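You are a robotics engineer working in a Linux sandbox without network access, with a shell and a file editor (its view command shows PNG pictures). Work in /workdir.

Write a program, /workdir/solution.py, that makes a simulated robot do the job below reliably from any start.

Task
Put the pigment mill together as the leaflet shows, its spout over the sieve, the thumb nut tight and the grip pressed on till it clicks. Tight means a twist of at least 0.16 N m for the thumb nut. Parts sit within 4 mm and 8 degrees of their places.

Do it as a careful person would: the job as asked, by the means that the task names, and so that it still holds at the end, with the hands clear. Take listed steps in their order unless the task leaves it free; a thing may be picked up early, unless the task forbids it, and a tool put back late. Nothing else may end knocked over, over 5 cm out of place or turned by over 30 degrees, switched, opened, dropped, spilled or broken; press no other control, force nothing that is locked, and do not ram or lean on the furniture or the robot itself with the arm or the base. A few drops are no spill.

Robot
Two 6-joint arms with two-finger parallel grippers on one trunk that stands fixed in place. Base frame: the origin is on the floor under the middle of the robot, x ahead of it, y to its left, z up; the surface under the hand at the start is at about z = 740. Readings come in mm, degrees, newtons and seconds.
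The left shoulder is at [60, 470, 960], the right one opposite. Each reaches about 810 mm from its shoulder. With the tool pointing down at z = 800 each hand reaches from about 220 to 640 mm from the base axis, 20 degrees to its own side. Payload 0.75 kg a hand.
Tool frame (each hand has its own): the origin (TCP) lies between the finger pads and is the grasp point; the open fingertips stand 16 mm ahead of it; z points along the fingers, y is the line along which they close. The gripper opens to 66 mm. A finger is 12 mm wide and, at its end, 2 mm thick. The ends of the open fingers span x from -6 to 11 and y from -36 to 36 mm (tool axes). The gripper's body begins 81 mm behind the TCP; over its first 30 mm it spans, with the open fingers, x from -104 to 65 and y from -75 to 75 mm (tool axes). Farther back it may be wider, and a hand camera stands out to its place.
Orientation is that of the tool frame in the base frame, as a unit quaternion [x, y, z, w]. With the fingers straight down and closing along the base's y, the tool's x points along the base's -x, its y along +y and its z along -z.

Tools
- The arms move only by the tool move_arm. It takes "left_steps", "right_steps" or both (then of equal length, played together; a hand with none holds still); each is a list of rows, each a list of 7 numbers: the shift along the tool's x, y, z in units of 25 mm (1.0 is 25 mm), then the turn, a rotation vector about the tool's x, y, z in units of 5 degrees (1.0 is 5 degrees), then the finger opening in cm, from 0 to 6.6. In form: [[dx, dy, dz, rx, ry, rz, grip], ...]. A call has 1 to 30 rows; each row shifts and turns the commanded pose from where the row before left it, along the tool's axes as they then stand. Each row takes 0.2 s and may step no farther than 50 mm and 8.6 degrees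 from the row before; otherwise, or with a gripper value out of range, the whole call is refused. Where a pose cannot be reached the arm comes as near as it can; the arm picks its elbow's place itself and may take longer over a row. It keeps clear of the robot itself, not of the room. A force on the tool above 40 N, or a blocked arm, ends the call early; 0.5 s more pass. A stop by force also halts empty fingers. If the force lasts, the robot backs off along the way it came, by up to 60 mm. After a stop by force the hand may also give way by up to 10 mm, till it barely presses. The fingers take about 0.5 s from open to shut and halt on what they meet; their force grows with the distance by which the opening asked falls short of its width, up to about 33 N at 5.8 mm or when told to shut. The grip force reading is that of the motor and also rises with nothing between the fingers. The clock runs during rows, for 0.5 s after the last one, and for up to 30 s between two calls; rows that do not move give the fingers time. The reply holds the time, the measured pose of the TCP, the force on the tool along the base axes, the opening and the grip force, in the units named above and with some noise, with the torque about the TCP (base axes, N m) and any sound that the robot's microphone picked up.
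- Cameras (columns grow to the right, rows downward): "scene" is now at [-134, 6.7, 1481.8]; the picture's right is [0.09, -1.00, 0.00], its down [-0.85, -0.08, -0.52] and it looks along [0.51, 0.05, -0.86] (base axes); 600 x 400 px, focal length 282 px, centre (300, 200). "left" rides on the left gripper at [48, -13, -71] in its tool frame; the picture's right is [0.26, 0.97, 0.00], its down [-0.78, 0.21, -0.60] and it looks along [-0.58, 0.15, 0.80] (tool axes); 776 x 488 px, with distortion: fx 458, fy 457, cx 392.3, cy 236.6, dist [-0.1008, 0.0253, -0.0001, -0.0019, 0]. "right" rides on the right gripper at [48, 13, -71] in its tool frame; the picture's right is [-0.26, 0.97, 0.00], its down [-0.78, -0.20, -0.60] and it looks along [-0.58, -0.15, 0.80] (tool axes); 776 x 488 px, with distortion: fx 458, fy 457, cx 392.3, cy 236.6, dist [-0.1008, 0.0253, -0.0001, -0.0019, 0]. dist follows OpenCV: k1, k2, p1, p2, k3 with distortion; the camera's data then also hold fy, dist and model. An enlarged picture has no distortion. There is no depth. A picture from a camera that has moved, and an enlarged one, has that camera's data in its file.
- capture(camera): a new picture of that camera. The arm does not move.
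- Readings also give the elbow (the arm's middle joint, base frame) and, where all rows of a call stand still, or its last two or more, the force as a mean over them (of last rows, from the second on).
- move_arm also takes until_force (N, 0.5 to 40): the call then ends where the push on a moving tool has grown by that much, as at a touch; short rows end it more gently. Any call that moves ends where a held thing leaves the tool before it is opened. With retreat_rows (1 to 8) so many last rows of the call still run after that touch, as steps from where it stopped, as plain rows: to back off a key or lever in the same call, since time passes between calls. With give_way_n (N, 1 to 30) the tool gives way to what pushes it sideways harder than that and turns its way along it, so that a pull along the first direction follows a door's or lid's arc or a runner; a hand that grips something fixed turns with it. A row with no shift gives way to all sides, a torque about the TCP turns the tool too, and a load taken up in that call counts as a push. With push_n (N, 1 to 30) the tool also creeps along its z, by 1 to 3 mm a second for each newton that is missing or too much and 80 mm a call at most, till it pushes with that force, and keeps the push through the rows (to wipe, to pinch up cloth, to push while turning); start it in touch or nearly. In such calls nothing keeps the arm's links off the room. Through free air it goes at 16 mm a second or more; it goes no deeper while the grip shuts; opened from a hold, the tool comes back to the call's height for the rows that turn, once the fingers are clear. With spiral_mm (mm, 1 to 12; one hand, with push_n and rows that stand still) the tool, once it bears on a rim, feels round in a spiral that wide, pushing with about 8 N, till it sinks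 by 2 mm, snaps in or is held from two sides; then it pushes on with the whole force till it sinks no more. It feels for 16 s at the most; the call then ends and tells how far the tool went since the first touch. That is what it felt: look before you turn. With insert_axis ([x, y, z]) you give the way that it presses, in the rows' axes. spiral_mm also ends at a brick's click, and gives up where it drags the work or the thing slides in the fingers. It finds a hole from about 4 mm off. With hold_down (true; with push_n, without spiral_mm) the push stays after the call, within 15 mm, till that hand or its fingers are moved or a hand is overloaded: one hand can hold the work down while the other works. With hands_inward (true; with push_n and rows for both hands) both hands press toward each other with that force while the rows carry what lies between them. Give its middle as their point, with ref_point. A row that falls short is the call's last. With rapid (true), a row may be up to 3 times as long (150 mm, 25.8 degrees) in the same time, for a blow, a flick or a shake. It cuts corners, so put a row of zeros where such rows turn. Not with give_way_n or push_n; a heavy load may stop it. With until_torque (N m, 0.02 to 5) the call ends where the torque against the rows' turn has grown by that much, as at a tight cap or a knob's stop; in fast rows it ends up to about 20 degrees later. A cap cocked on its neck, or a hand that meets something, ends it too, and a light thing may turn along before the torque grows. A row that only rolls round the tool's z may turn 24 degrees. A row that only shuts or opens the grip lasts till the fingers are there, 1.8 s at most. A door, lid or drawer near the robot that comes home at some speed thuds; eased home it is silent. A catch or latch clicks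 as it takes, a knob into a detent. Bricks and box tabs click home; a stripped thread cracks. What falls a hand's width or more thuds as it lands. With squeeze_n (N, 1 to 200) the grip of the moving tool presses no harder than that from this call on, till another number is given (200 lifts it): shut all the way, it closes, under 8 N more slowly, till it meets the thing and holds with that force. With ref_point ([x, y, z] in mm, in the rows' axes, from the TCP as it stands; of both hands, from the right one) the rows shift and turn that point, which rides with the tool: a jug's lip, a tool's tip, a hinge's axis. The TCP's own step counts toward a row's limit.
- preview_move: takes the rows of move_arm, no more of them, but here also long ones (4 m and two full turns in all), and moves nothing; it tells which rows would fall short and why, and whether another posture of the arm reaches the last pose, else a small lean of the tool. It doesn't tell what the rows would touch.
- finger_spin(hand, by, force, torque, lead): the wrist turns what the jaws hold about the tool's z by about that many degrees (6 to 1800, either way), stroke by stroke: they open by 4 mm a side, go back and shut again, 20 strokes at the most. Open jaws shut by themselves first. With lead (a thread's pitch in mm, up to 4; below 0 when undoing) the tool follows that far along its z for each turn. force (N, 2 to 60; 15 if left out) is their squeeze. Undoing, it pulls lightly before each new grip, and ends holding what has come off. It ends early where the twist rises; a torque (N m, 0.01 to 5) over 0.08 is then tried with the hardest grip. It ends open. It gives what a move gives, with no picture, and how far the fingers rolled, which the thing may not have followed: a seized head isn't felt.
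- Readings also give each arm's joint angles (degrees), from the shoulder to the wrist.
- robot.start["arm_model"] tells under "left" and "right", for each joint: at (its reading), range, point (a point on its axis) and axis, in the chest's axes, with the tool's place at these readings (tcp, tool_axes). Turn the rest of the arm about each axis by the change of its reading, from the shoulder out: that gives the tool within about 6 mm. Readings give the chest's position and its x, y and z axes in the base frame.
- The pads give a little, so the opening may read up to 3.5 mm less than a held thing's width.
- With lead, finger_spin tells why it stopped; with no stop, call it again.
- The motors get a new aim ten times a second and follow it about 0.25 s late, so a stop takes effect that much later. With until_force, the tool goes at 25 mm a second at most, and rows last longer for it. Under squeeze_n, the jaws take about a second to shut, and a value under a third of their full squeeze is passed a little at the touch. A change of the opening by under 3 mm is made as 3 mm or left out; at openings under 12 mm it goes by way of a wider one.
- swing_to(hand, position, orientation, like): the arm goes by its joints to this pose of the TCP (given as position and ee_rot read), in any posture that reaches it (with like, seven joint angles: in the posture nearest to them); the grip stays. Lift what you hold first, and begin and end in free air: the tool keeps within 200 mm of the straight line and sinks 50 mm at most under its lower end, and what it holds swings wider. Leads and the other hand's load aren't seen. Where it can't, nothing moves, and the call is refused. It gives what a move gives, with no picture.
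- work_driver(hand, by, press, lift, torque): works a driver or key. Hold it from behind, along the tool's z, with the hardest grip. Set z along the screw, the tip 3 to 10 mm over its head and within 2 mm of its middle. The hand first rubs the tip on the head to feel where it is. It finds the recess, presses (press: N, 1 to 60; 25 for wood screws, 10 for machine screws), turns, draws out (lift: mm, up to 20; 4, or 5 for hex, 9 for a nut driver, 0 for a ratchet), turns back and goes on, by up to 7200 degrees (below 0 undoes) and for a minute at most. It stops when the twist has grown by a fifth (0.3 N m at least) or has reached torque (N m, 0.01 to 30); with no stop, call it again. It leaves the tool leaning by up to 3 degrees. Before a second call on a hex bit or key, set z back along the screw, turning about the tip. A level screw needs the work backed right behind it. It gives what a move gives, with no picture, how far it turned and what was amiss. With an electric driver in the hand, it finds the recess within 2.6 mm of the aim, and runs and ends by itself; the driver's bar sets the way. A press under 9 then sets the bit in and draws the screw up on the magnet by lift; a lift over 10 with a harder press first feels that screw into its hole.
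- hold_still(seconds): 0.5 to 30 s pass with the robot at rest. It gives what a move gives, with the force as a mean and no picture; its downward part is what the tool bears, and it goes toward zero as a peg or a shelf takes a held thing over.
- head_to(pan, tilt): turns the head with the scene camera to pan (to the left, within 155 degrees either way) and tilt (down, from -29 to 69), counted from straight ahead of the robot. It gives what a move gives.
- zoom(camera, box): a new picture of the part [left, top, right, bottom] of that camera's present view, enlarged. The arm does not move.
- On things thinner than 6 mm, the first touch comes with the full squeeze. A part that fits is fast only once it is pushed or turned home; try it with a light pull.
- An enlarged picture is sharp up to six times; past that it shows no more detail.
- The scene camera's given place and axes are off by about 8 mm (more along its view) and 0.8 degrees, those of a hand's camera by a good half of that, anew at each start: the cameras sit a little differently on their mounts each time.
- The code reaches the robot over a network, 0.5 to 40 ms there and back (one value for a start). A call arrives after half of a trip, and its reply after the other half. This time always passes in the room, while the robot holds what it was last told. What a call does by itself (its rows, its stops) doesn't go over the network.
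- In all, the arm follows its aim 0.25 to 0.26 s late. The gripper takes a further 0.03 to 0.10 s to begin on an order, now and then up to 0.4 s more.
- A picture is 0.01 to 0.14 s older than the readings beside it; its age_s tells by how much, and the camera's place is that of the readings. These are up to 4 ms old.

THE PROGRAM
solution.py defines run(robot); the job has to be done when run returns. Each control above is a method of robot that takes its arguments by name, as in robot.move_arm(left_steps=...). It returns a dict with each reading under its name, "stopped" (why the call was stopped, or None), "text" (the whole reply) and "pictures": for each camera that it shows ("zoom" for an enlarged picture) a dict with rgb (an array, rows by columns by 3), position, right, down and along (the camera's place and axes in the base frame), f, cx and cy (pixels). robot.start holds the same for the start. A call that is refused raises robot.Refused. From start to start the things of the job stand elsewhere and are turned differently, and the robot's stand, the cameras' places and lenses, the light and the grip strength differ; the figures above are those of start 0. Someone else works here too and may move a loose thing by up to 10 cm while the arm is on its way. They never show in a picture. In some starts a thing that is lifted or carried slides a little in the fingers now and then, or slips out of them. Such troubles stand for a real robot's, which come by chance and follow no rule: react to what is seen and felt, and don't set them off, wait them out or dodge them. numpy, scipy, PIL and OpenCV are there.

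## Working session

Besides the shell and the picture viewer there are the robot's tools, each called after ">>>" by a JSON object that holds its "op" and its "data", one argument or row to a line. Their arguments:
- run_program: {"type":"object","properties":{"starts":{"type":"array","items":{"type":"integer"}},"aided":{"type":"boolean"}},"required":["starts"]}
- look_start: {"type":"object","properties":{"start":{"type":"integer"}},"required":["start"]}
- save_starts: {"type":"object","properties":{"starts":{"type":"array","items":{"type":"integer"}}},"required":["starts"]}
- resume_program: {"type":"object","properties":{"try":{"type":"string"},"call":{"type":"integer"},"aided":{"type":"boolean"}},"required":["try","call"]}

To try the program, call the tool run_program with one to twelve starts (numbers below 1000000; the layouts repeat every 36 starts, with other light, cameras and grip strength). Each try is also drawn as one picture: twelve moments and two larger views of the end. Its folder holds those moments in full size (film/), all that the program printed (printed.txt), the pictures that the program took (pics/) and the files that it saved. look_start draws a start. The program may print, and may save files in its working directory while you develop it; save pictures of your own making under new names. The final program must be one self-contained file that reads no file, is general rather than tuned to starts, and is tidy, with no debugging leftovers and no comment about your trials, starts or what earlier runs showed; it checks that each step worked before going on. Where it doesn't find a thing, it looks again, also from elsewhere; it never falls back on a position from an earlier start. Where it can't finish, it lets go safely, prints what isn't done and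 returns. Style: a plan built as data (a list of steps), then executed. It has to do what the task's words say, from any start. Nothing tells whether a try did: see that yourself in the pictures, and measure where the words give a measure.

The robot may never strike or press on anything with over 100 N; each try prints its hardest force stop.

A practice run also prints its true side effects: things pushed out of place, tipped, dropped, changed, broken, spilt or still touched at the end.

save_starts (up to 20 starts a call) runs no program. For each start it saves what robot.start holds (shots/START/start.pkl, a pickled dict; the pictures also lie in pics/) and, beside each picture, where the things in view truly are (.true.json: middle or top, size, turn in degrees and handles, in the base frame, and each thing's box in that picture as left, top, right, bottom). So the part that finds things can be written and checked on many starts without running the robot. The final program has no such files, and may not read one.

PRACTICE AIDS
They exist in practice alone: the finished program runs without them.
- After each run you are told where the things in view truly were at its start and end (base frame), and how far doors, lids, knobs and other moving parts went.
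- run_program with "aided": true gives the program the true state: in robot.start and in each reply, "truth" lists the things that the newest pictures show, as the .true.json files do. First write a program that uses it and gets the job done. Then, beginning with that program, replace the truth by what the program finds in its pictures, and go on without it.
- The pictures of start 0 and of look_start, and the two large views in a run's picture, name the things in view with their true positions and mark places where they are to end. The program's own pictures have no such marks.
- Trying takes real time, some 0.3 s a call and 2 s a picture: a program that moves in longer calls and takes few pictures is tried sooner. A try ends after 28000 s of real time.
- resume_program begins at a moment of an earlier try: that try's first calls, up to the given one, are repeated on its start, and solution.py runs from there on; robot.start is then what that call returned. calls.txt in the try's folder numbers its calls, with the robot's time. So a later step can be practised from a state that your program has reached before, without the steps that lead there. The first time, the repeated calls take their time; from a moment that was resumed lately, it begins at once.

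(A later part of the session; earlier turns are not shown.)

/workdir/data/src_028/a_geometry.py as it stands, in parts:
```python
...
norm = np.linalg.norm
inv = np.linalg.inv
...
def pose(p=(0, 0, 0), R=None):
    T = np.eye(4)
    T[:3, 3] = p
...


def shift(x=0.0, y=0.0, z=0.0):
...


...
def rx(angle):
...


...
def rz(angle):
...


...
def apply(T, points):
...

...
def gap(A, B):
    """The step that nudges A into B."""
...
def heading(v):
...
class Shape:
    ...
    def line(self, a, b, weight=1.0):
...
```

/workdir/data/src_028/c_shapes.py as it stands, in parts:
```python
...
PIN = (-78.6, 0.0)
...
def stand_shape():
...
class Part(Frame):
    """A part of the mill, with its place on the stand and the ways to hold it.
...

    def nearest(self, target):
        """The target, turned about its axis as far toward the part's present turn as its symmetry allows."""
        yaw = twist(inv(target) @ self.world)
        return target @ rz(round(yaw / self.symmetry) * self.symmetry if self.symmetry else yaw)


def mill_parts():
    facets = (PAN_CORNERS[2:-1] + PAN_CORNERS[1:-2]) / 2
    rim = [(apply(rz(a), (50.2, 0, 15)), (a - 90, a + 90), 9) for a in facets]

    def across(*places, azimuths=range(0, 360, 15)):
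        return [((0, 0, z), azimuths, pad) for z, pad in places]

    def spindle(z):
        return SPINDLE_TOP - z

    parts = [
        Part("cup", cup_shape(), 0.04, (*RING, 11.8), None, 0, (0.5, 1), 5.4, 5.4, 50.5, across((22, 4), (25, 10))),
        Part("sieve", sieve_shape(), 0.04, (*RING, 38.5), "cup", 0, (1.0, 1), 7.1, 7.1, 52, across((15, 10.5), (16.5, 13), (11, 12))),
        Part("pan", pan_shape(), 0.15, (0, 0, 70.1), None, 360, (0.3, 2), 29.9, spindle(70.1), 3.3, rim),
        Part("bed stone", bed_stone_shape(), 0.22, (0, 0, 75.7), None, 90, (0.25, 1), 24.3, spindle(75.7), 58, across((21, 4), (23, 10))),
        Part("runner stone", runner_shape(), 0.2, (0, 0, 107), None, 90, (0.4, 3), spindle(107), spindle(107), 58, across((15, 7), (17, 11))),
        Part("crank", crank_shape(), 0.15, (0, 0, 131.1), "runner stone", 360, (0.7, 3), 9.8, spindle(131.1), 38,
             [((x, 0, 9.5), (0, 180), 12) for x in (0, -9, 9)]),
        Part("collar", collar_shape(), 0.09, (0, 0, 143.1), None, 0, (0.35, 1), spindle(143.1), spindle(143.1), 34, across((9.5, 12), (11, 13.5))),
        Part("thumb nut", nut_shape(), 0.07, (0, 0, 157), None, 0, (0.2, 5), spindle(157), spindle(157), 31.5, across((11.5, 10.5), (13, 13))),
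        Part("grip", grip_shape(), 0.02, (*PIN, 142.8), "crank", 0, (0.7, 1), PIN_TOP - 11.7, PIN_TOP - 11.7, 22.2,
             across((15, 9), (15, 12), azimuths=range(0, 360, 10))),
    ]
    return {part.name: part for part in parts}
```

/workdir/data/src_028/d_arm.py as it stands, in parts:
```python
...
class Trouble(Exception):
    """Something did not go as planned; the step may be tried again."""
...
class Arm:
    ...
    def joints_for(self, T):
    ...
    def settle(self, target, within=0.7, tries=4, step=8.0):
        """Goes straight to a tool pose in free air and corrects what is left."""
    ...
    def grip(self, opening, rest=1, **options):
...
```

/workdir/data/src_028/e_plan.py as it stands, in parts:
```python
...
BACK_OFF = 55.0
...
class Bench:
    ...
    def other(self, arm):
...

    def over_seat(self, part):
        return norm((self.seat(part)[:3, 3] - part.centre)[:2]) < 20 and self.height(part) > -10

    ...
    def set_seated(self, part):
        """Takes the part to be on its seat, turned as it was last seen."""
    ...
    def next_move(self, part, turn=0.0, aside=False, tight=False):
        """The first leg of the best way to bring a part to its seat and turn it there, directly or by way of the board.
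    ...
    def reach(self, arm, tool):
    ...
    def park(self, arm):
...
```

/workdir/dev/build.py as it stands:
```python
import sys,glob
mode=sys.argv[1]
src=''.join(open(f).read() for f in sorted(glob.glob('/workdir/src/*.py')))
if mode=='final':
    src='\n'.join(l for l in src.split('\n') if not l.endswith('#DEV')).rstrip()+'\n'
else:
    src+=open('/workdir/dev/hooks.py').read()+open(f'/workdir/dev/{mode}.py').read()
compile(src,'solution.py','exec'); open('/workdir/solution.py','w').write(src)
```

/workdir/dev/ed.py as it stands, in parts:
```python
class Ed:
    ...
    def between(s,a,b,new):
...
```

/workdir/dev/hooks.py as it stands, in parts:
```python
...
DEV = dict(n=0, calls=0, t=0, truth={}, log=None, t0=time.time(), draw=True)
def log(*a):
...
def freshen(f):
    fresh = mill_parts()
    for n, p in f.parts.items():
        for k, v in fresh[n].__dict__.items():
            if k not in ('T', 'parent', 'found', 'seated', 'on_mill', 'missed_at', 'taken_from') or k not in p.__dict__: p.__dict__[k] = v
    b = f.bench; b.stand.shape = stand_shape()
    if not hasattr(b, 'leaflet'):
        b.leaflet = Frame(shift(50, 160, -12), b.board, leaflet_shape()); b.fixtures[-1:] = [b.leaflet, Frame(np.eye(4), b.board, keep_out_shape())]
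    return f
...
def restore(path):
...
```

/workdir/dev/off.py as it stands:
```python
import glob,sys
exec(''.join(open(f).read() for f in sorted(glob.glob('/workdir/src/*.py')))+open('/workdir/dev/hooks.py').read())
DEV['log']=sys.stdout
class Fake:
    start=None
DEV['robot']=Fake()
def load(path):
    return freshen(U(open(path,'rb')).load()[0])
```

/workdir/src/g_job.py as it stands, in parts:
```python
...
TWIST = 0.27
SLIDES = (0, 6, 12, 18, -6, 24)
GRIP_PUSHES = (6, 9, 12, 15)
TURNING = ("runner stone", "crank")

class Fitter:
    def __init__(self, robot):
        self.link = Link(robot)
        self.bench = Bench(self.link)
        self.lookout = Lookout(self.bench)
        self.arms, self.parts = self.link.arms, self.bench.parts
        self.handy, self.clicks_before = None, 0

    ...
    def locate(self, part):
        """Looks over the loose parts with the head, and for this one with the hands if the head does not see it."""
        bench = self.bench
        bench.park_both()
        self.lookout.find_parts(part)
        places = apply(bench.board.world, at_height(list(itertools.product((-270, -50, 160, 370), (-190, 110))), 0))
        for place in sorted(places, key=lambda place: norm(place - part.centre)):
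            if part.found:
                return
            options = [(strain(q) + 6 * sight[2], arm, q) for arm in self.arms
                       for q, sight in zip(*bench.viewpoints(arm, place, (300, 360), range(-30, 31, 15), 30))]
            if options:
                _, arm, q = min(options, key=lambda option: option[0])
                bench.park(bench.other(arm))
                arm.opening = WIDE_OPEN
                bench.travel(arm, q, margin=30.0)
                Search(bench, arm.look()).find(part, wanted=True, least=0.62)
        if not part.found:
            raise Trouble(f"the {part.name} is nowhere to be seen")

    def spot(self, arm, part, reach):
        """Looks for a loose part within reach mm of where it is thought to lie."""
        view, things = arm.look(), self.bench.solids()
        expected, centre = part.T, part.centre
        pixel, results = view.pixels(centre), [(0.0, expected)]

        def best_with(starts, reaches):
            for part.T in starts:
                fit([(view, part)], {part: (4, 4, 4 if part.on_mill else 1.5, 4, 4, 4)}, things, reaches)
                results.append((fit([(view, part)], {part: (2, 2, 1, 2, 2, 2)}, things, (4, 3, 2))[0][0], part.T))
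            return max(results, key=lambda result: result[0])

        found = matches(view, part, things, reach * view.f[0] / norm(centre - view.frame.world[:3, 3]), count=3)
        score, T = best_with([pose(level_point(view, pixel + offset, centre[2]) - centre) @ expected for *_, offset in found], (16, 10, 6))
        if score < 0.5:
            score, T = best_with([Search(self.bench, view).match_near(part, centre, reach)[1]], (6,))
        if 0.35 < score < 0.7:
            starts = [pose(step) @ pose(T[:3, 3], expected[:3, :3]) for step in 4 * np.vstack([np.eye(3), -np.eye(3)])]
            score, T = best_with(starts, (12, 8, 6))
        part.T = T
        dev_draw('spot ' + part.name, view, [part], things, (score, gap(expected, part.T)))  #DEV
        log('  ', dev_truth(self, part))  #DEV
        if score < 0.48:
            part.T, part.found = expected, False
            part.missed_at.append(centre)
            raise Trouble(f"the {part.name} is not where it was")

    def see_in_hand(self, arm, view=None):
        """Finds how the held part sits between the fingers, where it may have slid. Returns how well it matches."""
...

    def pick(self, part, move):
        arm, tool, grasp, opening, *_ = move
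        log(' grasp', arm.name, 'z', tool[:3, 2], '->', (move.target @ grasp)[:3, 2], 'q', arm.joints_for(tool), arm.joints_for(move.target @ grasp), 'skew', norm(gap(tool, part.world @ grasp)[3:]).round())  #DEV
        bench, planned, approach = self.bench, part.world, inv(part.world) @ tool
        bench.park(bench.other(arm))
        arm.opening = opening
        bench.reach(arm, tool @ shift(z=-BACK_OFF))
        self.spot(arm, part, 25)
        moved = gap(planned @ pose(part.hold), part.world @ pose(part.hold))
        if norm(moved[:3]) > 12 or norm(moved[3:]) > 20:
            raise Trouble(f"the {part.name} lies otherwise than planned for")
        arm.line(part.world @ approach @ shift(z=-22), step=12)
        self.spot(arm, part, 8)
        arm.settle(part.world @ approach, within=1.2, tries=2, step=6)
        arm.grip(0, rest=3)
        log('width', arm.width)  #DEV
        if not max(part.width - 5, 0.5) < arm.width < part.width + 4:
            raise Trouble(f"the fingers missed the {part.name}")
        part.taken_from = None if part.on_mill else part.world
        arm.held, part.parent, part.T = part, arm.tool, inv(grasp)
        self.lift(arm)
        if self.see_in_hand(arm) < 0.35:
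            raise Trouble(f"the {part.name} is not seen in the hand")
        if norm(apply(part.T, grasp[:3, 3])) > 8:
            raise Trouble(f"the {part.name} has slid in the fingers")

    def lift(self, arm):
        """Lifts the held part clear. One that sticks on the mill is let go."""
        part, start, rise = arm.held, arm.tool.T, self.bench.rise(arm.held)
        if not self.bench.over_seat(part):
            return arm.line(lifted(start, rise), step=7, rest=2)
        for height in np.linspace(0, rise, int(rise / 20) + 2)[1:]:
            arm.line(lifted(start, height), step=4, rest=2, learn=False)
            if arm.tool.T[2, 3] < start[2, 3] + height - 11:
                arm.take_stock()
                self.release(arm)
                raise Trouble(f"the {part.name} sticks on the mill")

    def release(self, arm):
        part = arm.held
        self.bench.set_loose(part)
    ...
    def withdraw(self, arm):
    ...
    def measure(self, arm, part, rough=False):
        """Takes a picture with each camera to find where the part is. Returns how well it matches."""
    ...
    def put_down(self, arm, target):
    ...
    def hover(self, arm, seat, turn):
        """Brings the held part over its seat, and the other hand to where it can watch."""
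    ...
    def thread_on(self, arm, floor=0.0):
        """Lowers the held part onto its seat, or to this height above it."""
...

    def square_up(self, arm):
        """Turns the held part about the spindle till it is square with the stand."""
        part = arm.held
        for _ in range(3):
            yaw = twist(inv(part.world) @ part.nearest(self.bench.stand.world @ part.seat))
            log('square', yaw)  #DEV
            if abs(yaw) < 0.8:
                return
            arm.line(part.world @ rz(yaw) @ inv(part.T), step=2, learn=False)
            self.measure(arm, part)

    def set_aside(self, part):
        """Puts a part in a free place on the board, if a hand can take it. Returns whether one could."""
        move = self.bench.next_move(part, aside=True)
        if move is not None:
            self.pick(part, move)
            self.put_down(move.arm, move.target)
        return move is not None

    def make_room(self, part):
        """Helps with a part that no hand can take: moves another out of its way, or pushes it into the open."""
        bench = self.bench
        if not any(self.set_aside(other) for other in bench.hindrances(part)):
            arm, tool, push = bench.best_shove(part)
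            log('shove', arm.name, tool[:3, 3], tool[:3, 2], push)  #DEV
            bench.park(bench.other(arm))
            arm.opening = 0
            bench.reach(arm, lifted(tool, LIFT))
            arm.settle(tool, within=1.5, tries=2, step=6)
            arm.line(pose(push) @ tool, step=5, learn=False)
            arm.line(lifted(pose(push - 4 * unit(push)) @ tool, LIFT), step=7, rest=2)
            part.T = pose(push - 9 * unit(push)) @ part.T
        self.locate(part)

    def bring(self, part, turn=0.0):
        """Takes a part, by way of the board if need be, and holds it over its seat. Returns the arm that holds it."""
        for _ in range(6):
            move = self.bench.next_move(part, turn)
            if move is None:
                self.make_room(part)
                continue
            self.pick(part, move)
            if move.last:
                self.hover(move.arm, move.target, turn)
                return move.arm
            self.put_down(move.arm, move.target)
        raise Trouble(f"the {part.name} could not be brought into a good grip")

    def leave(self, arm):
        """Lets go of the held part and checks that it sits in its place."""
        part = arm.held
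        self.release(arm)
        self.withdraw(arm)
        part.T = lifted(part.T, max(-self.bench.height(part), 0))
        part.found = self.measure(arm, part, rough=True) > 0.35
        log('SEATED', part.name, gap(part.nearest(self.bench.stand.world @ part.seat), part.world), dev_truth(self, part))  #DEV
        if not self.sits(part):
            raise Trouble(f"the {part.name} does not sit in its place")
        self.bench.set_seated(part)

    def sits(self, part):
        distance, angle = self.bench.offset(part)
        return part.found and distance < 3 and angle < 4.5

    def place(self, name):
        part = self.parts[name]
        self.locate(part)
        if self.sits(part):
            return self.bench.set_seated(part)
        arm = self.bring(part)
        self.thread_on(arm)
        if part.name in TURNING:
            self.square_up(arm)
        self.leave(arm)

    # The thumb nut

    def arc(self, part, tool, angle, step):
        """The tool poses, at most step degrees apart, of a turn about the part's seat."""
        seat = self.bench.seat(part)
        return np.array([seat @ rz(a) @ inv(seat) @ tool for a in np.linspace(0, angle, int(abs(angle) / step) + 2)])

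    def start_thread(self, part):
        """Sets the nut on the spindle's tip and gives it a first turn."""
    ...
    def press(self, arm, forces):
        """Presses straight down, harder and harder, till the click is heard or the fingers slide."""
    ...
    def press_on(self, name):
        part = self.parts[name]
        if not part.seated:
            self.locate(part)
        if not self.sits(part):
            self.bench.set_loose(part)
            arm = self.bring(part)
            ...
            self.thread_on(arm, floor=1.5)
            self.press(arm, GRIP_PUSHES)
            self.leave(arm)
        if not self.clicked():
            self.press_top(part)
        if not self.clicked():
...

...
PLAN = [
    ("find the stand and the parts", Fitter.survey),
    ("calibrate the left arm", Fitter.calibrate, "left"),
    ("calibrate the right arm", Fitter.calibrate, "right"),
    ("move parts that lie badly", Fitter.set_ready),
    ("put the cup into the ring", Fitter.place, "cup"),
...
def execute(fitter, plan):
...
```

```bash
cd /workdir && cat > /tmp/p2.py <<'EOF'
import sys
sys.path.insert(0,'dev'); from ed import Ed
with Ed('src/g_job.py') as e:
    e.rep('''            score, T = best_with(starts, (12, 8, 6))
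        part.T = T
''','''            score, T = best_with(starts, (12, 8, 6))
            flipped = T @ pose(part.middle) @ rx(180) @ pose(-part.middle)
            score, T = best_with([pose(step) @ flipped for step in NUDGES], (12, 8, 6), handicap=0.07)
        part.T = T
''')
    e.rep('''            starts = [pose(step) @ pose(T[:3, 3], expected[:3, :3]) for step in 4 * np.vstack([np.eye(3), -np.eye(3)])]
            score, T = best_with(starts, (12, 8, 6))
''','''            score, T = best_with([pose(T[:3, 3] + step, expected[:3, :3]) for step in NUDGES], (12, 8, 6))
''')
    e.rep('def best_with(starts, reaches):','def best_with(starts, reaches, handicap=0.0):')
    e.rep('''things, (4, 3, 2))[0][0], part.T))
            return max(''','''things, (4, 3, 2))[0][0] - handicap, part.T))
            return max(''')
    e.rep('SLIDES = (0, 6, 12, 18, -6, 24)\n','SLIDES = (0, 6, 12, 18, -6, 24)\nNUDGES = 4 * np.vstack([np.eye(3), -np.eye(3)])\n')
    e.between('    def pick(self, part, move):','    def lift(self, arm):','''    def pick(self, part, move):
        """Takes a part as planned and lifts it. Returns False, without touching it, if it lies otherwise than planned for."""
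        arm, tool, grasp, opening, *_ = move
        log(' grasp', arm.name, 'z', tool[:3, 2], '->', (move.target @ grasp)[:3, 2], 'q', arm.joints_for(tool), arm.joints_for(move.target @ grasp), 'skew', norm(gap(tool, part.world @ grasp)[3:]).round())  #DEV
        bench, planned, approach = self.bench, part.world, inv(part.world) @ tool

        def as_planned(reach):
            self.spot(arm, part, reach)
            moved = gap(planned @ pose(part.hold), part.world @ pose(part.hold))
            return norm(moved[:3]) < 12 and norm(moved[3:]) < 20

        bench.park(bench.other(arm))
        arm.opening = opening
        bench.reach(arm, tool @ shift(z=-BACK_OFF))
        if not as_planned(25):
            log('OTHERWISE')  #DEV
            return False
        arm.line(part.world @ approach @ shift(z=-22), step=12)
        if not as_planned(8):
            log('OTHERWISE')  #DEV
            self.withdraw(arm)
            return False
        self.seize(arm, part, part.world @ approach, grasp)
        self.lift(arm)
        if self.see_in_hand(arm) < 0.35:
            raise Trouble(f"the {part.name} is not seen in the hand")
        if norm(apply(part.T, grasp[:3, 3])) > 8:
            raise Trouble(f"the {part.name} has slid in the fingers")
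        return True

    def seize(self, arm, part, tool, grasp):
        """Goes straight to the tool's pose and shuts the fingers on the part."""
        arm.settle(tool, within=1.2, tries=2, step=6)
        arm.grip(0, rest=3)
        log('width', arm.width)  #DEV
        if not max(part.width - 5, 0.5) < arm.width < part.width + 4:
            raise Trouble(f"the fingers missed the {part.name}")
        part.taken_from = None if part.on_mill else part.world
        arm.held, part.parent, part.T = part, arm.tool, inv(grasp)

''')
    e.between('    def square_up(self, arm):','    def make_room(self, part):','''    def square_up(self, arm):
        """Turns the held part about the spindle till it is square with the stand."""
        part = arm.held
        for _ in range(3):
            log('square', self.bench.askew(part))  #DEV
            if abs(self.bench.askew(part)) < 0.8:
                return
            arm.line(part.world @ rz(-self.bench.askew(part)) @ inv(part.T), step=2, learn=False)
            self.measure(arm, part)

    def set_aside(self, part):
        """Puts a part in a free place on the board, if a hand can take it. Returns whether one could."""
        for _ in range(3):
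            move = self.bench.next_move(part, aside=True)
            if move is None:
                break
            if self.pick(part, move):
                self.put_down(move.arm, move.target)
                return True
        return False

''')
    e.between('        for _ in range(6):\n            move = self.bench.next_move(part, turn)','        raise Trouble(f"the {part.name} could not be brought','''        for _ in range(8):
            move = self.bench.next_move(part, turn)
            if move is None:
                self.make_room(part)
            elif self.pick(part, move):
                if move.last:
                    self.hover(move.arm, move.target, turn)
                    return move.arm
                self.put_down(move.arm, move.target)
''')
    e.rep('''            raise Trouble(f"the {part.name} does not sit in its place")
        self.bench.set_seated(part)
''','''            raise Trouble(f"the {part.name} does not sit in its place")

    def leave_square(self, arm):
        """Leaves a part that can turn on the spindle square with the stand, taking it again if it turns as it is let go."""
        part = arm.held
        for tries_left in (2, 1, 0):
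            self.square_up(arm)
            grasp = inv(part.T)
            self.leave(arm)
            if abs(self.bench.askew(part)) < TURNING[part.name] or not tries_left:
                return
            self.seize(arm, part, part.world @ grasp, grasp)
''')
    e.between('        if self.sits(part):\n            return self.bench.set_seated(part)','    # The thumb nut','''        if not self.sits(part) or (name in TURNING and abs(self.bench.askew(part)) > 1.5 * TURNING[name]):
            arm = self.bring(part)
            self.thread_on(arm)
            if name in TURNING:
                self.leave_square(arm)
            else:
                self.leave(arm)
        self.bench.set_seated(part)

''')
    e.rep('''            self.press(arm, GRIP_PUSHES)
            self.leave(arm)
''','''            self.press(arm, GRIP_PUSHES)
            self.leave(arm)
        self.bench.set_seated(part)
''')
    e.rep('TURNING = ("runner stone", "crank")','TURNING = {"runner stone": 2.5, "crank": 1.3}  # by how many degrees each may be left askew')
with Ed('src/e_plan.py') as e:
    e.rep('''    def over_seat(self, part):''','''    def askew(self, part):
        """By how much a part on the spindle is turned against the stand, as seen at the crank's pin."""
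        return heading(-apply(inv(part.nearest(self.stand.world @ part.seat)) @ part.world, (*PIN, 0)))

    def over_seat(self, part):''')
with Ed('src/c_shapes.py') as e:
    e.rep('across((22, 4), (25, 10))','across((22, 4), (25, 10), (12, 10))')
    e.rep('''spindle(157), 31.5, across((11.5, 10.5), (13, 13))),''','''spindle(157), 31.5,
             across((11.5, 10.5), (13, 13), (7.5, 13))),''')
EOF
python3 /tmp/p2.py; cat /tmp/hand.txt; cat dev/mc.py; cat dev/dry.py; cat dev/dryhead.py
```

```text
exec(open('/workdir/dev/off.py').read())
import io
DEV['log']=io.StringIO()
f=load('runs/023_start40/ck_3.pkl'); b=f.bench
for a in f.arms: a.calibration[:]=0; a.trim=np.eye(4); a.q=PARKED.copy(); a.tool.T=a.tool_at(a.q)
rng=np.random.default_rng(int(sys.argv[1])); N=int(sys.argv[2]); mode=sys.argv[3]; names=[n for n in f.parts if len(sys.argv)<5 or any(a in n for a in sys.argv[4:])]
ST=[(474,-200),(474,-50),(474,0),(474,50),(474,150),(524,-50),(524,0),(524,50),(574,0),(574,50),(524,100),(574,-50),(474,-100),(474,100)]
if mode=='far': ST=[(574,y) for y in range(-200,151,50)]; mode='up'
def drop(p,x,y,R):
    p.parent=None; p.T=pose((x,y,900))@R@pose(-p.middle)
    pts=apply(inv(b.board.world),apply(p.T,p.shape.skin)); g=ground(pts)
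    p.T=lifted(p.T,-(pts[:,2]-g).min()); return np.ptp(g)
order=list(f.parts)
for n in names:
    bad=0; costs=[]; t0=time.time(); legs=0
    for _ in range(N):
        sx,sy=ST[rng.integers(len(ST))]; b.board.T=b.stand.T=shift(sx,sy+40,752)@rz(-90)
        for k,m in enumerate(order):
            q=f.parts[m]; q.found=q.seated=k<order.index(n)
            if q.seated: q.parent=None; q.T=b.stand.T@q.seat; b.set_seated(q)
        p=f.parts[n]; p.found=True; p.on_mill=False
        while True:
            left=n in('pan','bed stone','runner stone','collar')
            x=sx+(rng.uniform(30,130) if n=='pan' else rng.uniform(-140,160) if left else rng.uniform(-230,175)); y=sy+(rng.uniform(140,420) if left else rng.uniform(-470,50))
            R=rz(rng.uniform(0,360))
            if n=='crank': x,y,R=sx+65,sy-270,rz(-90)
            if mode=='side' or (n=='grip' and mode=='up'): R=R@rx(85 if n=='grip' else 90)@rz(rng.uniform(0,360))
            if mode=='down': R=R@rx(180)
            e=drop(p,x,y,R)
            if n=='crank' or (e==0 and x<715 and x>240 and min(norm(np.array([x-60,y-s])) for s in(-470,470))<655 and clearance(apply(p.T,p.shape.skin)[None],np.zeros(len(p.shape.skin)),[t for t in b.obstacles(p)[2:] if t is not b.board])[0]>8): break
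        try:
            mv=b.next_move(p,-FIRST_STROKE if n=='thumb nut' else 0)
            if mv is None: t1=time.time(); sh=b.best_shove(p); print('  shove',n,(sx,sy),p.centre,p.T[:3,2],sh[0].name,sh[1][:3,2],sh[2],round(time.time()-t1))
            else: legs+=not mv.last; costs.append(float(DEV['log'].getvalue().split('route '+n)[-1].split()[0]))
        except Trouble: bad+=1; print('  fail',n,(sx,sy),p.centre,p.T[:3,2])
    print(n,'bad',bad,'of',N,'2legs',legs,'cost',np.percentile(costs or [0],[50,90,100]).round(1),'t',round((time.time()-t0)/N,1),flush=True)
exec(open('/workdir/dev/dryhead.py').read())
for case in range(seed,seed+N):
    rng=np.random.default_rng(case); DEV['log']=io.StringIO(); DEV['part']=None; WARN.clear(); t0=time.time()
    f=load(CK[rng.integers(len(CK))]); b=f.bench; f.link.clicks=0
    for a in f.arms: a.trim=np.eye(4); a.q=PARKED.copy(); a.tool.T=a.tool_at(a.q)
    sx,sy=ST[rng.integers(len(ST))]; b.board.T=b.stand.T=shift(sx+rng.normal(0,3),sy+40+rng.normal(0,3),752)@rz(-90)
    b.leaflet.T=shift(rng.uniform(-40,100),rng.uniform(143,180),-12)@rz(rng.uniform(-7,7))
    for p in f.parts.values(): p.found=p.seated=p.on_mill=False
    for n in ['crank']+[n for n in f.parts if n!='crank']:
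        p=f.parts[n]; pos=rng.random() if mode=='odd' else 1
        while True:
            left=n in('pan','bed stone','runner stone','collar')
            x=sx+(rng.uniform(30,130) if n=='pan' else rng.uniform(-140,160) if left else rng.uniform(-230,175)); y=sy+(rng.uniform(140,420) if left else rng.uniform(-470,50))
            R=rz(rng.uniform(0,360))
            if n=='crank': x,y,R=sx+65,sy-270,rz(-90)
            elif n=='grip' or (pos<.25 and n not in('pan','sieve')): R=R@rx(85 if n=='grip' else 90)@rz(rng.uniform(0,360))
            elif pos<.35 and n!='pan': R=R@rx(180)
            e=drop(p,x,y,R)
            if n=='crank' or (e==0 and 240<x<715 and min(norm(np.array([x-60,y-s])) for s in(-470,470))<655 and clearance(apply(p.T,p.shape.skin)[None],np.zeros(len(p.shape.skin)),[t for t in b.obstacles(p)[2:] if t is not b.board])[0]>18): break
        p.found=True
    places={n:(p.centre.round().tolist(),round(lean(p.T))) for n,p in f.parts.items()}
    out=io.StringIO(); so=sys.stdout; sys.stdout=out; TRIES=2
    execute(f,PLAN[3:]); sys.stdout=so; L=DEV['log'].getvalue()
    print(case,(sx,sy),f'{time.time()-t0:.0f}s','routes',L.count('] route'),'shoves',L.count('] shove'),'OK' if 'put together' in out.getvalue() else 'FAIL',*sorted(set(WARN)),flush=True)
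    for l in L.split('\n'):
        if 'TROUBLE' in l: print('    ',re.sub(r'<.*?object at \w+>','',l)[:200],[v for n,v in places.items() if n in l])
    open(f'/tmp/dry{case}.txt','w').write(L)
# dry run of the plan with perfect arms and sight: python3 dev/dry.py seed N mode
exec(open('/workdir/dev/off.py').read())
import io
CK=sorted(glob.glob('runs/02[56]_start*/ck_3.pkl')); seed=int(sys.argv[1]); N=int(sys.argv[2]); mode=sys.argv[3]
ST=[(474,-200),(474,-50),(474,0),(474,50),(474,150),(524,-50),(524,0),(524,50),(574,0),(574,50),(524,100),(474,-100),(474,100),(474,-150),(524,-100),(524,150)]
if mode=='far': ST=[(574,y) for y in range(-200,151,50)]+[(524,-200),(524,-150)]
WARN=[]
def follow(self,path,rest=0,learn=True,**o):
    if not all(within_reach(q) for q in path[-1:]): raise Trouble(f"the {self.name} arm cannot reach that")
    if len(path):
        P=np.vstack([self.q,path]); j=np.abs(np.diff(P,axis=0)).max()
        who=[fr.name for fr in traceback.extract_stack() if fr.filename=='<string>'][-3:-1]
        if j>26: WARN.append(f'jump {j:.0f} {who}')
        if not all(within_reach(q) for q in path): WARN.append(f'limit {who} {P[np.argmin([within_reach(q) for q in P])].round()}')
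        self.q=np.array(path[-1]); self.tool.T=self.tool_at(self.q)
    self.width=max(self.opening,(self.held or DEV['part']).width-1.5) if self.opening==0 and (self.held or DEV['part']) else self.opening
    for fi,s in zip(self.fingers,(-1,1)): fi.T=shift(y=s*self.width/2)
    DEV['last']={self.name+'_ft_torque':0,self.name+'_force':0}
    if self.push>16: self.link.clicks+=1
    return {'stopped':None}
Arm.follow=follow; Arm.take_stock=lambda s:None
def measure(s,arm,part,rough=False):
    for o in s.parts.values():
        if o.seated and o is not part: s.bench.set_seated(o)
    if part.name=='thumb nut' and arm.held is None and s.bench.height(part)>4 and s.bench.height(part)<6: part.T=lifted(part.T,3)
    return 1.0
Fitter.measure=measure; Fitter.see_in_hand=lambda *a:1.0
def spot(s,arm,part,r): DEV['part']=part
Fitter.spot=spot
def locate(s,part): DEV['part']=part; s.bench.park_both(); part.found=True
Fitter.locate=locate; Lookout.find_parts=lambda *a:None
def drop(p,x,y,R):
    p.parent=None; p.T=pose((x,y,900))@R@pose(-p.middle)
    pts=apply(inv(b.board.world),apply(p.T,p.shape.skin)); g=ground(pts)
    p.T=lifted(p.T,-(pts[:,2]-g).min()); return np.ptp(g)
def checkpoint(*a): pass
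```

```bash
cd /workdir && timeout 560 python3 dev/mc.py 0 14 down nut cup sieve runner 2>&1 | cut -c1-200; cat /tmp/hand.txt
```

```text
cup bad 0 of 14 2legs 14 cost [8.  9.1 9.4] t 5.2
  fail sieve (474, 0) [255.49 -96.01 750.05] [ 0. -0. -1.]
  fail sieve (474, 100) [ 248.03 -180.18  750.05] [ 0. -0. -1.]
sieve bad 2 of 14 2legs 12 cost [8.8 9.1 9.9] t 4.6
runner stone bad 0 of 14 2legs 14 cost [ 6.9  9.6 12. ] t 5.7
  fail thumb nut (474, -50) [ 273.86 -391.87  748.55] [-0.  0. -1.]
thumb nut bad 1 of 14 2legs 13 cost [8.3 8.4 8.6] t 4.2
uns/028_start73/c/0473_crank.pkl [('old', 0, 0.71, np.float64(12.5)), ('new', 0, 0.59, np.float64(2.2)), ('old', 8.3, 0.59, np.float64(2.3)), ('new', 8.3, 0.59, np.float64(1.8))]
028_start85/c/0583_thumb_nut.pkl [('old', 0, 0.44, np.float64(0.6)), ('new', 0, 0.44, np.float64(0.6)), ('old', 7.8, 0.44, np.float64(0.6)), ('new', 7.8, 0.42, np.float64(8.3))]
uns/028_start73/c/0469_crank.pkl [('old', 0, 0.73, np.float64(13.4)), ('new', 0, 0.61, np.float64(3.2)), ('old', 8.2, 0.62, np.float64(3.3)), ('new', 8.2, 0.62, np.float64(3.3))]
028_start85/c/0593_thumb_nut.pkl [('old', 0, 0.28, np.float64(0.0)), ('new', 0, 0.0, np.float64(0.0)), ('old', 7.1, 0.29, np.float64(7.1)), ('new', 7.1, 0.27, np.float64(7.1))]
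uns/028_start73/c/0400_crank.pkl [('old', 0, 0.64, np.float64(12.1)), ('new', 0, 0.64, np.float64(12.1)), ('old', 8.0, 0.63, np.float64(12.2)), ('new', 8.0, 0.63, np.float64(12.2))]
runs/028_start76/c/0287_pan.pkl [('old', 0, 0.89, np.float64(3.9)), ('new', 0, 0.89, np.float64(3.9)), ('old', 9.6, 0.89, np.float64(3.9)), ('new', 9.6, 0.89, np.float64(3.9))]
uns/028_start73/c/0396_crank.pkl [('old', 0, 0.63, np.float64(14.3)), ('new', 0, 0.57, np.float64(2.5)), ('old', 9.3, 0.56, np.float64(2.4)), ('new', 9.3, 0.52, np.float64(1.2))]
```

```bash
cd /workdir && sleep 200; tail -42 /tmp/hand.txt | cut -c1-190; pgrep -f hand.py; ls runs/028_start85/*.pkl; ls dev
```

```text
028_start85/c/0583_thumb_nut.pkl [('old', 0, 0.44, np.float64(0.6)), ('new', 0, 0.44, np.float64(0.6)), ('old', 7.8, 0.44, np.float64(0.6)), ('new', 7.8, 0.42, np.float64(8.3))]
uns/028_start73/c/0469_crank.pkl [('old', 0, 0.73, np.float64(13.4)), ('new', 0, 0.61, np.float64(3.2)), ('old', 8.2, 0.62, np.float64(3.3)), ('new', 8.2, 0.62, np.float64(3.3))]
028_start85/c/0593_thumb_nut.pkl [('old', 0, 0.28, np.float64(0.0)), ('new', 0, 0.0, np.float64(0.0)), ('old', 7.1, 0.29, np.float64(7.1)), ('new', 7.1, 0.27, np.float64(7.1))]
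uns/028_start73/c/0400_crank.pkl [('old', 0, 0.64, np.float64(12.1)), ('new', 0, 0.64, np.float64(12.1)), ('old', 8.0, 0.63, np.float64(12.2)), ('new', 8.0, 0.63, np.float64(12.2))]
runs/028_start76/c/0287_pan.pkl [('old', 0, 0.89, np.float64(3.9)), ('new', 0, 0.89, np.float64(3.9)), ('old', 9.6, 0.89, np.float64(3.9)), ('new', 9.6, 0.89, np.float64(3.9))]
uns/028_start73/c/0396_crank.pkl [('old', 0, 0.63, np.float64(14.3)), ('new', 0, 0.57, np.float64(2.5)), ('old', 9.3, 0.56, np.float64(2.4)), ('new', 9.3, 0.52, np.float64(1.2))]
('bed stone', False, 'new') 18 median 0.08 bad 0
('bed stone', False, 'old') 18 median 0.08 bad 0
('bed stone', True, 'new') 18 median 0.08 bad 0
('bed stone', True, 'old') 18 median 0.08 bad 0
('collar', False, 'new') 11 median 0.19 bad 0
('collar', False, 'old') 11 median 0.19 bad 0
('collar', True, 'new') 11 median 0.20 bad 0
('collar', True, 'old') 11 median 0.21 bad 0
('crank', False, 'new') 28 median 0.38 bad 1
('crank', False, 'old') 28 median 0.38 bad 4
('crank', True, 'new') 28 median 0.44 bad 1
('crank', True, 'old') 28 median 0.42 bad 1
('cup', False, 'new') 18 median 0.04 bad 0
('cup', False, 'old') 18 median 0.04 bad 0
('cup', True, 'new') 18 median 0.04 bad 0
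('cup', True, 'old') 18 median 0.04 bad 0
('grip', False, 'new') 6 median 0.24 bad 0
('grip', False, 'old') 6 median 0.24 bad 0
('grip', True, 'new') 6 median 0.23 bad 0
('grip', True, 'old') 6 median 0.23 bad 0
('pan', False, 'new') 18 median 0.17 bad 1
('pan', False, 'old') 18 median 0.17 bad 1
('pan', True, 'new') 18 median 0.17 bad 1
('pan', True, 'old') 18 median 0.17 bad 1
('runner stone', False, 'new') 11 median 0.13 bad 0
('runner stone', False, 'old') 11 median 0.13 bad 0
('runner stone', True, 'new') 11 median 0.13 bad 0
('runner stone', True, 'old') 11 median 0.13 bad 0
('sieve', False, 'new') 6 median 0.09 bad 0
('sieve', False, 'old') 6 median 0.09 bad 0
('sieve', True, 'new') 6 median 0.08 bad 0
('sieve', True, 'old') 6 median 0.08 bad 0
('thumb nut', False, 'new') 14 median 0.27 bad 0
('thumb nut', False, 'old') 14 median 0.27 bad 0
('thumb nut', True, 'new') 14 median 0.38 bad 2
('thumb nut', True, 'old') 14 median 0.38 bad 1
runs/028_start85/ck_1.pkl
runs/028_start85/ck_10.pkl
runs/028_start85/ck_11.pkl
runs/028_start85/ck_2.pkl
runs/028_start85/ck_3.pkl
runs/028_start85/ck_4.pkl
runs/028_start85/ck_5.pkl
runs/028_start85/ck_6.pkl
runs/028_start85/ck_7.pkl
runs/028_start85/ck_8.pkl
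runs/028_start85/ck_9.pkl
runs/028_start85/ck_trouble302.pkl
runs/028_start85/ck_trouble554.pkl
runs/028_start85/ck_trouble608.pkl
runs/028_start85/ck_trouble625.pkl
runs/028_start85/ck_trouble642.pkl
runs/028_start85/ck_trouble659.pkl
runs/028_start85/ck_trouble676.pkl
runs/028_start85/ck_trouble693.pkl
runs/028_start85/ck_trouble710.pkl
runs/028_start85/ck_trouble727.pkl
runs/028_start85/lag.pkl
base.py
build.py
col.py
crop.py
det.py
dry.py
dryhead.py
ds.py
dyn.pkl
dyn.py
dyn2.py
e1.py
e2.py
ed.py
end.py
hand.py
hooks.py
lib.py
m.py
mc.py
mont.py
mos.py
mount.pkl
moved.py
off.py
pan_bundle.py
parts_bundle.py
pb.py
pb2.py
poses.pkl
r.py
replay.py
show.py
stand_bundle.py
strokes.py
sum.py
sv.py
t.py
```

```bash
cd /workdir && cat > dev/r.py <<'EOF'
def body(robot):
    f = restore('/workdir/runs/028_start85/ck_trouble554.pkl')
    execute(f, PLAN[11:])
EOF
python3 dev/build.py r
```

```text
(no output)
```

>>> {"op": "resume_program", "data": {
  "try": "028_start85",
  "call": 554,
  "aided": true
}}

```text
start 85: the program ran to its end; ended at 1114 s after 251 calls; force stops 0; side effects: none; picture: runs/029_start85/film.png
truly, at the start (base frame, mm): china cup middle [318.0, -202.0, 769.0], turned -153.0 degrees; brass sieve middle [307.0, 10.0, 762.0], turned -121.0 degrees; copper pan middle [507.0, 254.0, 763.0], turned 105.0 degrees; grey bed stone middle [388.0, 370.0, 768.0], turned 5.0 degrees; red runner stone middle [357.0, 230.0, 769.0], turned 116.0 degrees; crank arm middle [539.0, -253.0, 780.0], turned -90.0 degrees; brass collar middle [344.0, 145.0, 759.0], turned -165.0 degrees; thumb nut middle [314.0, -86.0, 760.0], turned 107.0 degrees; wooden grip middle [442.0, -378.0, 765.0], turned -107.0 degrees; mill stand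 middle [474.0, 0.0, 835.0], turned -90.0 degrees; mill work board middle [444.0, 5.0, 751.0], turned -90.0 degrees; mill leaflet middle [736.0, -15.0, 873.0], turned -84.0 degrees; blue work t-shirt middle [482.0, 552.0, 784.0], its own corners (two of the hem, then the upper outer ends) [[576.0, 560.0, 744.0], [472.0, 533.0, 742.0], [563.0, 681.0, 752.0], [551.0, 493.0, 741.0]], the middle of its top edge [372.0, 584.0, 744.0], 12% lying open
truly, at the end (base frame, mm): china cup middle [474.0, -46.0, 781.0], turned 12.0 degrees; brass sieve middle [474.0, -45.0, 801.0], turned 149.0 degrees; copper pan middle [474.0, 28.0, 833.0], turned -90.0 degrees; grey bed stone middle [474.0, 41.0, 843.0], turned -90.0 degrees; red runner stone middle [473.0, 41.0, 876.0], turned 180.0 degrees; crank arm middle [473.0, 57.0, 901.0], turned -90.0 degrees; brass collar middle [473.0, 41.0, 902.0], turned -74.0 degrees; thumb nut middle [474.0, 41.0, 917.0], turned 21.0 degrees; wooden grip middle [474.0, 118.0, 920.0], turned -3.0 degrees; blue work t-shirt middle [482.0, 552.0, 784.0], its own corners (two of the hem, then the upper outer ends) [[576.0, 560.0, 744.0], [472.0, 533.0, 742.0], [563.0, 681.0, 752.0], [551.0, 493.0, 741.0]], the middle of its top edge [372.0, 584.0, 744.0], 12% lying open
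The mill is put together.
```

```bash
cd /workdir && grep -v "settle\|stroke\|true \[" runs/029_start85/log.txt | cut -c1-200 | head -70
```

```text
[569 0s 659] confirm grip 0.07 [-1.12 -3.02  0.11  0.03 -1.07  1.47]
[569 0s 663] find thumb nut 0.6 [410.38 -77.46 764.2 ] 36.0 
[569 0s 663] find grip 0.81 [366.96  -3.62 764.56] 85.0 
[569 0s 666] route thumb nut 1.76 [(1.76, 'right')] [[415.0, -78.0, 757.0], [481.0, 43.0, 909.0]]
[569 0s 666]  grasp right z [ 0.02  0.2  -0.98] -> [ 0.21  0.57 -0.79] q [  45.96   40.95   85.22   10.41   45.28 -117.85] [ 46.43  42.49  57.85  19.79  46.56 -32.67] skew 0.0
[571 690s 677] #2 spot thumb nut 0.67 [ -10.56    1.28   16.31 -152.77   32.51  -86.73]
[571 690s 677] OTHERWISE
[571 690s 680] route thumb nut 9.72 [(4.49, 'right'), (1.23, 'right')] [[405.0, -77.0, 774.0], [343.0, -156.0, 768.0], [481.0, 43.0, 909.0]]
[571 690s 680]  grasp right z [-0.09  0.58 -0.81] -> [ 0.35 -0.61 -0.71] q [36.06 40.47 94.96 54.5  40.35 43.41] [ 64.14  46.74  85.94 -36.    79.88 141.95] skew 0.0
[574 702s 690] #3 spot thumb nut 0.76 [ 0.02 -0.79 -0.05  0.98  0.28 -0.74]
[576 703s 693] #4 spot thumb nut 0.77 [-0.1  -0.3   0.31 -0.25 -0.07  0.03]
[578 706s 698] width 31.0
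[580 709s 703] #5 hand thumb nut 0.7 [-0.32  0.07 -0.35  0.92  0.3   0.65]
[582 716s 716] #6 hand thumb nut 0.56 [-0.2   0.01  0.59  0.59 -0.95 -0.11]
[586 724s 728] route thumb nut 1.28 [(1.28, 'right')] [[343.0, -157.0, 768.0], [481.0, 43.0, 909.0]]
[586 724s 728]  grasp right z [-0.36  0.61 -0.71] -> [ 0.24  0.67 -0.71] q [ 25.39  37.49 108.17  57.34  57.16  43.93] [ 45.51  39.06  67.59  30.76  35.26 -43.4 ] skew 0.0
[588 732s 736] #7 spot thumb nut 0.69 [-1.11 -0.55 -1.96  0.56  0.34  0.33]
[590 734s 739] #8 spot thumb nut 0.69 [ 0.08 -0.19  0.63  2.02 -3.78 -0.14]
[593 739s 745] width 31.0
[595 742s 749] #9 hand thumb nut 0.73 [ 1.03 -0.11 -1.28  1.5   0.    1.27]
[597 751s 761] watch 2.86 hidden 0.25 sight [ 0.89 -0.39 -0.24] dist 260.0
[601 756s 770] #10 hand thumb nut 0.8 [-0.1  -0.06  0.11 -2.54 -0.21 -2.47]
[601 756s 772] #11 measure thumb nut [0.8  0.59 0.48 0.47 0.52 0.45] [-0.7   0.51 -0.09  0.2  -0.19 -0.25] [-0.38  0.84 -0.89 -0.19 -0.43 -0.27] [-0.04 -0.06  0.04 -2.46 -0.13 -2.4 ] [-0.37 -0.35 -0. 
[606 761s 780] #14 measure thumb nut [0.76 0.53 0.59 0.47 0.52 0.45] [ 0.1   0.02 -0.3  -0.13 -0.01  0.16] [-0.29 -0.78  0.22  0.16  0.05  0.29] [ 0.05  0.03 -0.09  0.29 -0.    0.32] [ 0.04  0.12 -0. 
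[613 770s 802] #17 hand thumb nut 0.77 [ 0.18 -0.03 -0.23 -0.03  0.13 -0.34]
[613 770s 804] #18 measure thumb nut [0.76 0.57 0.54 0.44 0.58 0.51] [ 0.15  0.47 -0.08  0.03 -0.16  0.14] [ 0.35  0.37  0.06 -0.07  0.03 -0.1 ] [ 0.3   0.03 -0.42  0.3   0.21  0.06] [ 0.25  0.2  -0. 
[619 779s 825] #21 measure thumb nut [0.75 0.69 0.   0.49 0.53 0.49] [ 0.41 -0.43  0.63 -0.01 -0.09  0.1 ] [ 0.17  0.22 -0.15 -0.04  0.04 -0.09] [ 1.33  0.08 -0.08 -0.03 -0.22 -0.06] [ 0.12 -0.03 -0. 
[622 791s 835] watch 4.1 hidden 0.5 sight [-0.14  0.96 -0.24] dist 260.0
[626 796s 843] #24 measure thumb nut [0.73 0.73 0.   0.   0.41 0.48] [-0.7  -0.77  0.34  0.14 -0.34  0.1 ] [-0.36  0.71 -0.44  0.13  0.15  0.02] [-0.15 -0.1  -0.07 -0.17  0.11  0.22] [-0.09 -0.01 -0. 
[630 801s 850] #27 measure thumb nut [0.73 0.61 0.   0.31 0.54 0.44] [ 0.6   0.57 -0.76 -0.14 -0.02  0.05] [-0.49 -0.21 -0.03 -0.04 -0.07 -0.05] [-0.08  0.43  0.06 -0.23 -0.15 -0.38] [ 0.03 -0.04 -0. 
[650 843s 930] #30 measure thumb nut [0.67 0.58 0.   0.27 0.   0.49] [-0.01 -0.05 -0.19 -0.08 -0.05 -0.05] [ 0.16 -0.09  0.15  0.05 -0.01  0.08] [-0.45  1.05 -0.07 -0.21 -0.09 -1.91] [-0.25  0.59 -0. 
[670 887s 1013] #33 measure thumb nut [0.63 0.52 0.   0.   0.   0.56] [ 0.    0.08 -0.39 -0.03 -0.04 -0.08] [ 0.72  0.05 -0.1   0.03 -0.02  0.09] [-0.49  0.9   0.04 -0.17 -0.19 -1.79] [-0.41  0.67 -0.
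[690 931s 1096] #36 measure thumb nut [0.58 0.53 0.   0.   0.   0.56] [ 0.18 -0.05  0.22  0.01 -0.01 -0.05] [-0.06 -0.13  0.07 -0.01  0.01 -0.02] [-0.03  0.3  -0.02 -0.32 -0.21  2.24] [-0.04  0.18 -0.
[710 973s 1181] #39 measure thumb nut [0.73 0.58 0.   0.   0.   0.6 ] [-0.02 -0.09  0.03  0.04 -0.03  0.09] [-0.31  0.    0.08 -0.01  0.   -0.12] [-0.14  0.08 -0.05 -0.18 -0.06 -2.7 ] [-0.05  0.09 -0.
[718 986s 1210] #42 measure thumb nut [0.73 0.56 0.   0.   0.   0.6 ] [-0.19  0.14  0.02 -0.04 -0.02  0.06] [-0.07  0.05 -0.02 -0.01  0.05 -0.06] [-0.04  0.02  0.07 -0.22 -0.18 -0.24] [ 0.   -0.1  -0.
[727 1004s 1255] #45 measure thumb nut [0.73 0.53 0.   0.   0.   0.58] [ 0.25 -0.01  0.65 -0.14  0.01 -0.11] [ 0.68  0.1  -0.1   0.04 -0.01  0.27] [-0.02  0.01  0.03 -0.16 -0.2  -2.47] [ 0.05 -0.09 -0
[730 1017s 1295] REPLY move_arm stopped in row 25 (left hand): the torque grew by the amount asked; the commanded pose is now the measured one ['stopped in row 25 (left hand): the torque grew by the a
[736 1021s 1303] #48 measure thumb nut [0.62 0.53 0.   0.   0.   0.59] [-0.26 -0.13 -0.22  0.11  0.03  0.04] [-0.26  0.05  0.28 -0.08 -0.04 -0.06] [-0.06  0.2   0.08 -0.15 -0.03  1.09] [-0.04  0.09 -0
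[739 1025s 1310] REPLY move_arm stopped in row 3 (left hand): the torque grew by the amount asked; the commanded pose is now the measured one ['stopped in row 3 (left hand): the torque grew by the amo
[745 1028s 1317] #51 measure thumb nut [0.67 0.58 0.   0.   0.   0.61] [0.24 0.48 0.01 0.06 0.   0.14] [-0.63 -0.19 -0.05  0.03  0.   -0.22] [ 0.1   0.06 -0.03 -0.28 -0.22  2.81] [-0.    0.02 -0.    0
[746 1032s 1319] CHECKPOINT 12 746
[765 1044s 1333] slid [ 0.4  -0.12  0.   -0.    0.   -0.14]
[765 1044s 1335] route grip 2.96 [(2.96, 'left')] [[385.0, 13.0, 762.0], [481.0, 122.0, 895.0]]
[765 1044s 1335]  grasp left z [ 0.13  0.12 -0.98] -> [-0.34 -0.9  -0.26] q [ 59.62  57.73  51.63  -7.54  73.47 -77.17] [  17.84   45.91   75.75   78.48   84.03 -124.31] skew 0.0
[767 1053s 1342] #55 spot grip 0.87 [ 0.07  0.75 -0.31 -0.03  0.08  0.37]
[769 1055s 1344] #56 spot grip 0.86 [-0.23 -0.32  0.94  0.32 -0.36 -0.08]
[772 1060s 1347] width 20.2
[774 1062s 1350] #57 hand grip 0.81 [ 1.06  0.25  3.22 -0.11 -1.81  0.37]
[775 1071s 1364] watch 2.3 hidden 0.08 sight [ 0.89  0.39 -0.24] dist 210.0
[780 1079s 1374] #58 hand grip 0.86 [-0.08  0.01  0.12 -0.04 -0.46  0.14]
[780 1079s 1376] #59 measure grip [0.8  0.78 0.59 0.   0.   0.  ] [ 0.18 -0.68  0.5   0.02 -0.1   0.31] [-0.07 -0.03  0.14  0.05  0.01  0.41] [ 0.07 -0.09 -0.29  0.01  0.28 -0.05] [-0.2  -0.19 -0.    
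[785 1083s 1382] #62 measure grip [0.76 0.75 0.52 0.   0.   0.  ] [-0.52 -0.25  0.18 -0.05  0.04  0.07] [ 0.08 -0.24 -0.38 -0.07 -0.11  0.07] [ 0.06 -0.03 -0.15  0.02  0.2  -0.07] [-0.22 -0.04 -0.    
[786 1085s 1385]   lower 19.8 [ 0.12 -0.03 -0.33  0.03  0.24  0.06]
[787 1086s 1388]   lower 15.0 [ 0.42 -0.39  1.62 -0.24 -0.14  0.04]
[788 1088s 1393]   lower -1.0 [ 0.32 -0.72  2.91 -0.49  0.21  0.11]
[791 1088s 1395] #65 hand grip 0.78 [-0.36  0.08  0.17  0.03  0.29 -0.08]
[791 1088s 1396] #66 measure grip [0.73 0.75 0.7  0.   0.   0.62] [-0.07  0.17 -0.42 -0.06 -0.37 -0.25] [-0.02 -0.64  0.28  0.14  0.1   0.17] [-0.11 -0.05 -0.39  0.05  1.14 -0.16] [-0.03 -0.12 -0.    
[791 1088s 1396] height 1.9080845581293033 (np.float64(1.6366024926075682), np.float64(0.7984390858577451))
[792 1091s 1403] REPLY move_arm None ['heard: snap']
[792 1091s 1403] push 6 [-9.7, 5.0, 10.0] [-0.16  0.61 -1.33 -0.55  0.4  -0.12] True
[800 1097s 1416] #69 measure grip [0.82 0.77 0.76 0.   0.   0.57] [ 0.11 -0.08 -0.27 -0.09  0.09  0.12] [ 0.12  0.22 -0.29 -0.1  -0.1  -0.11] [ 0.07 -0.45 -0.29 -0.48  0.19 -0.  ] [ 0.12 -0.11  0.    
[800 1097s 1416] CHECKPOINT 13 800
[805 1114s 1427] CHECKPOINT 14 805
```

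```bash
cd /workdir && cat > /tmp/p3.py <<'EOF'
import sys
sys.path.insert(0,'dev'); from ed import Ed
with Ed('src/c_shapes.py') as e:
    e.rep('''    def nearest(self, target):''','''    def discourage(self, grasp):
        """Makes grasps at about this tilt dearer, so that another try goes differently."""
        self.grasp_costs = self.grasp_costs + 0.3 * (norm(self.grasps[:, 2, :3] - grasp[2, :3], axis=1) < 0.2)

    def nearest(self, target):''')
with Ed('src/g_job.py') as e:
    e.rep('''        self.seize(arm, part, part.world @ approach, grasp)
''','''        part.discourage(grasp)
        self.seize(arm, part, part.world @ approach, grasp)
''')
EOF
python3 /tmp/p3.py && timeout 400 python3 dev/dry.py 900 4 up; python3 dev/build.py e1; cp -r src data/src_030; rm -rf runs/027_*/pics runs/026_*/c runs/025_*/c
```

```text
900 (474, -200) 55s routes 11 shoves 0 OK
901 (474, -100) 45s routes 10 shoves 0 OK
902 (474, 50) 40s routes 10 shoves 0 OK
903 (474, 0) 35s routes 10 shoves 0 OK
```

```bash
cd /workdir && cat > /tmp/p4.py <<'EOF'
import sys
sys.path.insert(0,'dev'); from ed import Ed
with Ed('src/g_job.py') as e:
    e.rep('''        part.discourage(grasp)
        self.seize''','''        self.tried = [(part, grasp)]
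        self.seize''')
    e.rep('self.handy, self.clicks_before = None, 0','self.handy, self.tried, self.clicks_before = None, [], 0')
    e.rep('''        bench = self.bench
        for arm in sorted(self.arms, key=lambda arm: arm.held is not None):''','''        bench = self.bench
        while self.tried:
            Part.discourage(*self.tried.pop())
        for arm in sorted(self.arms, key=lambda arm: arm.held is not None):''')
with Ed('dev/hooks.py') as e:
    e.rep("    b = f.bench; b.stand.shape = stand_shape()\n","    b = f.bench; b.stand.shape = stand_shape(); f.__dict__.setdefault('tried', [])\n")
EOF
python3 /tmp/p4.py && timeout 400 python3 dev/dry.py 900 1 up; python3 dev/build.py e1; rm -rf data/src_030; cp -r src data/src_030
```

```text
900 (474, -200) 47s routes 11 shoves 0 OK
```

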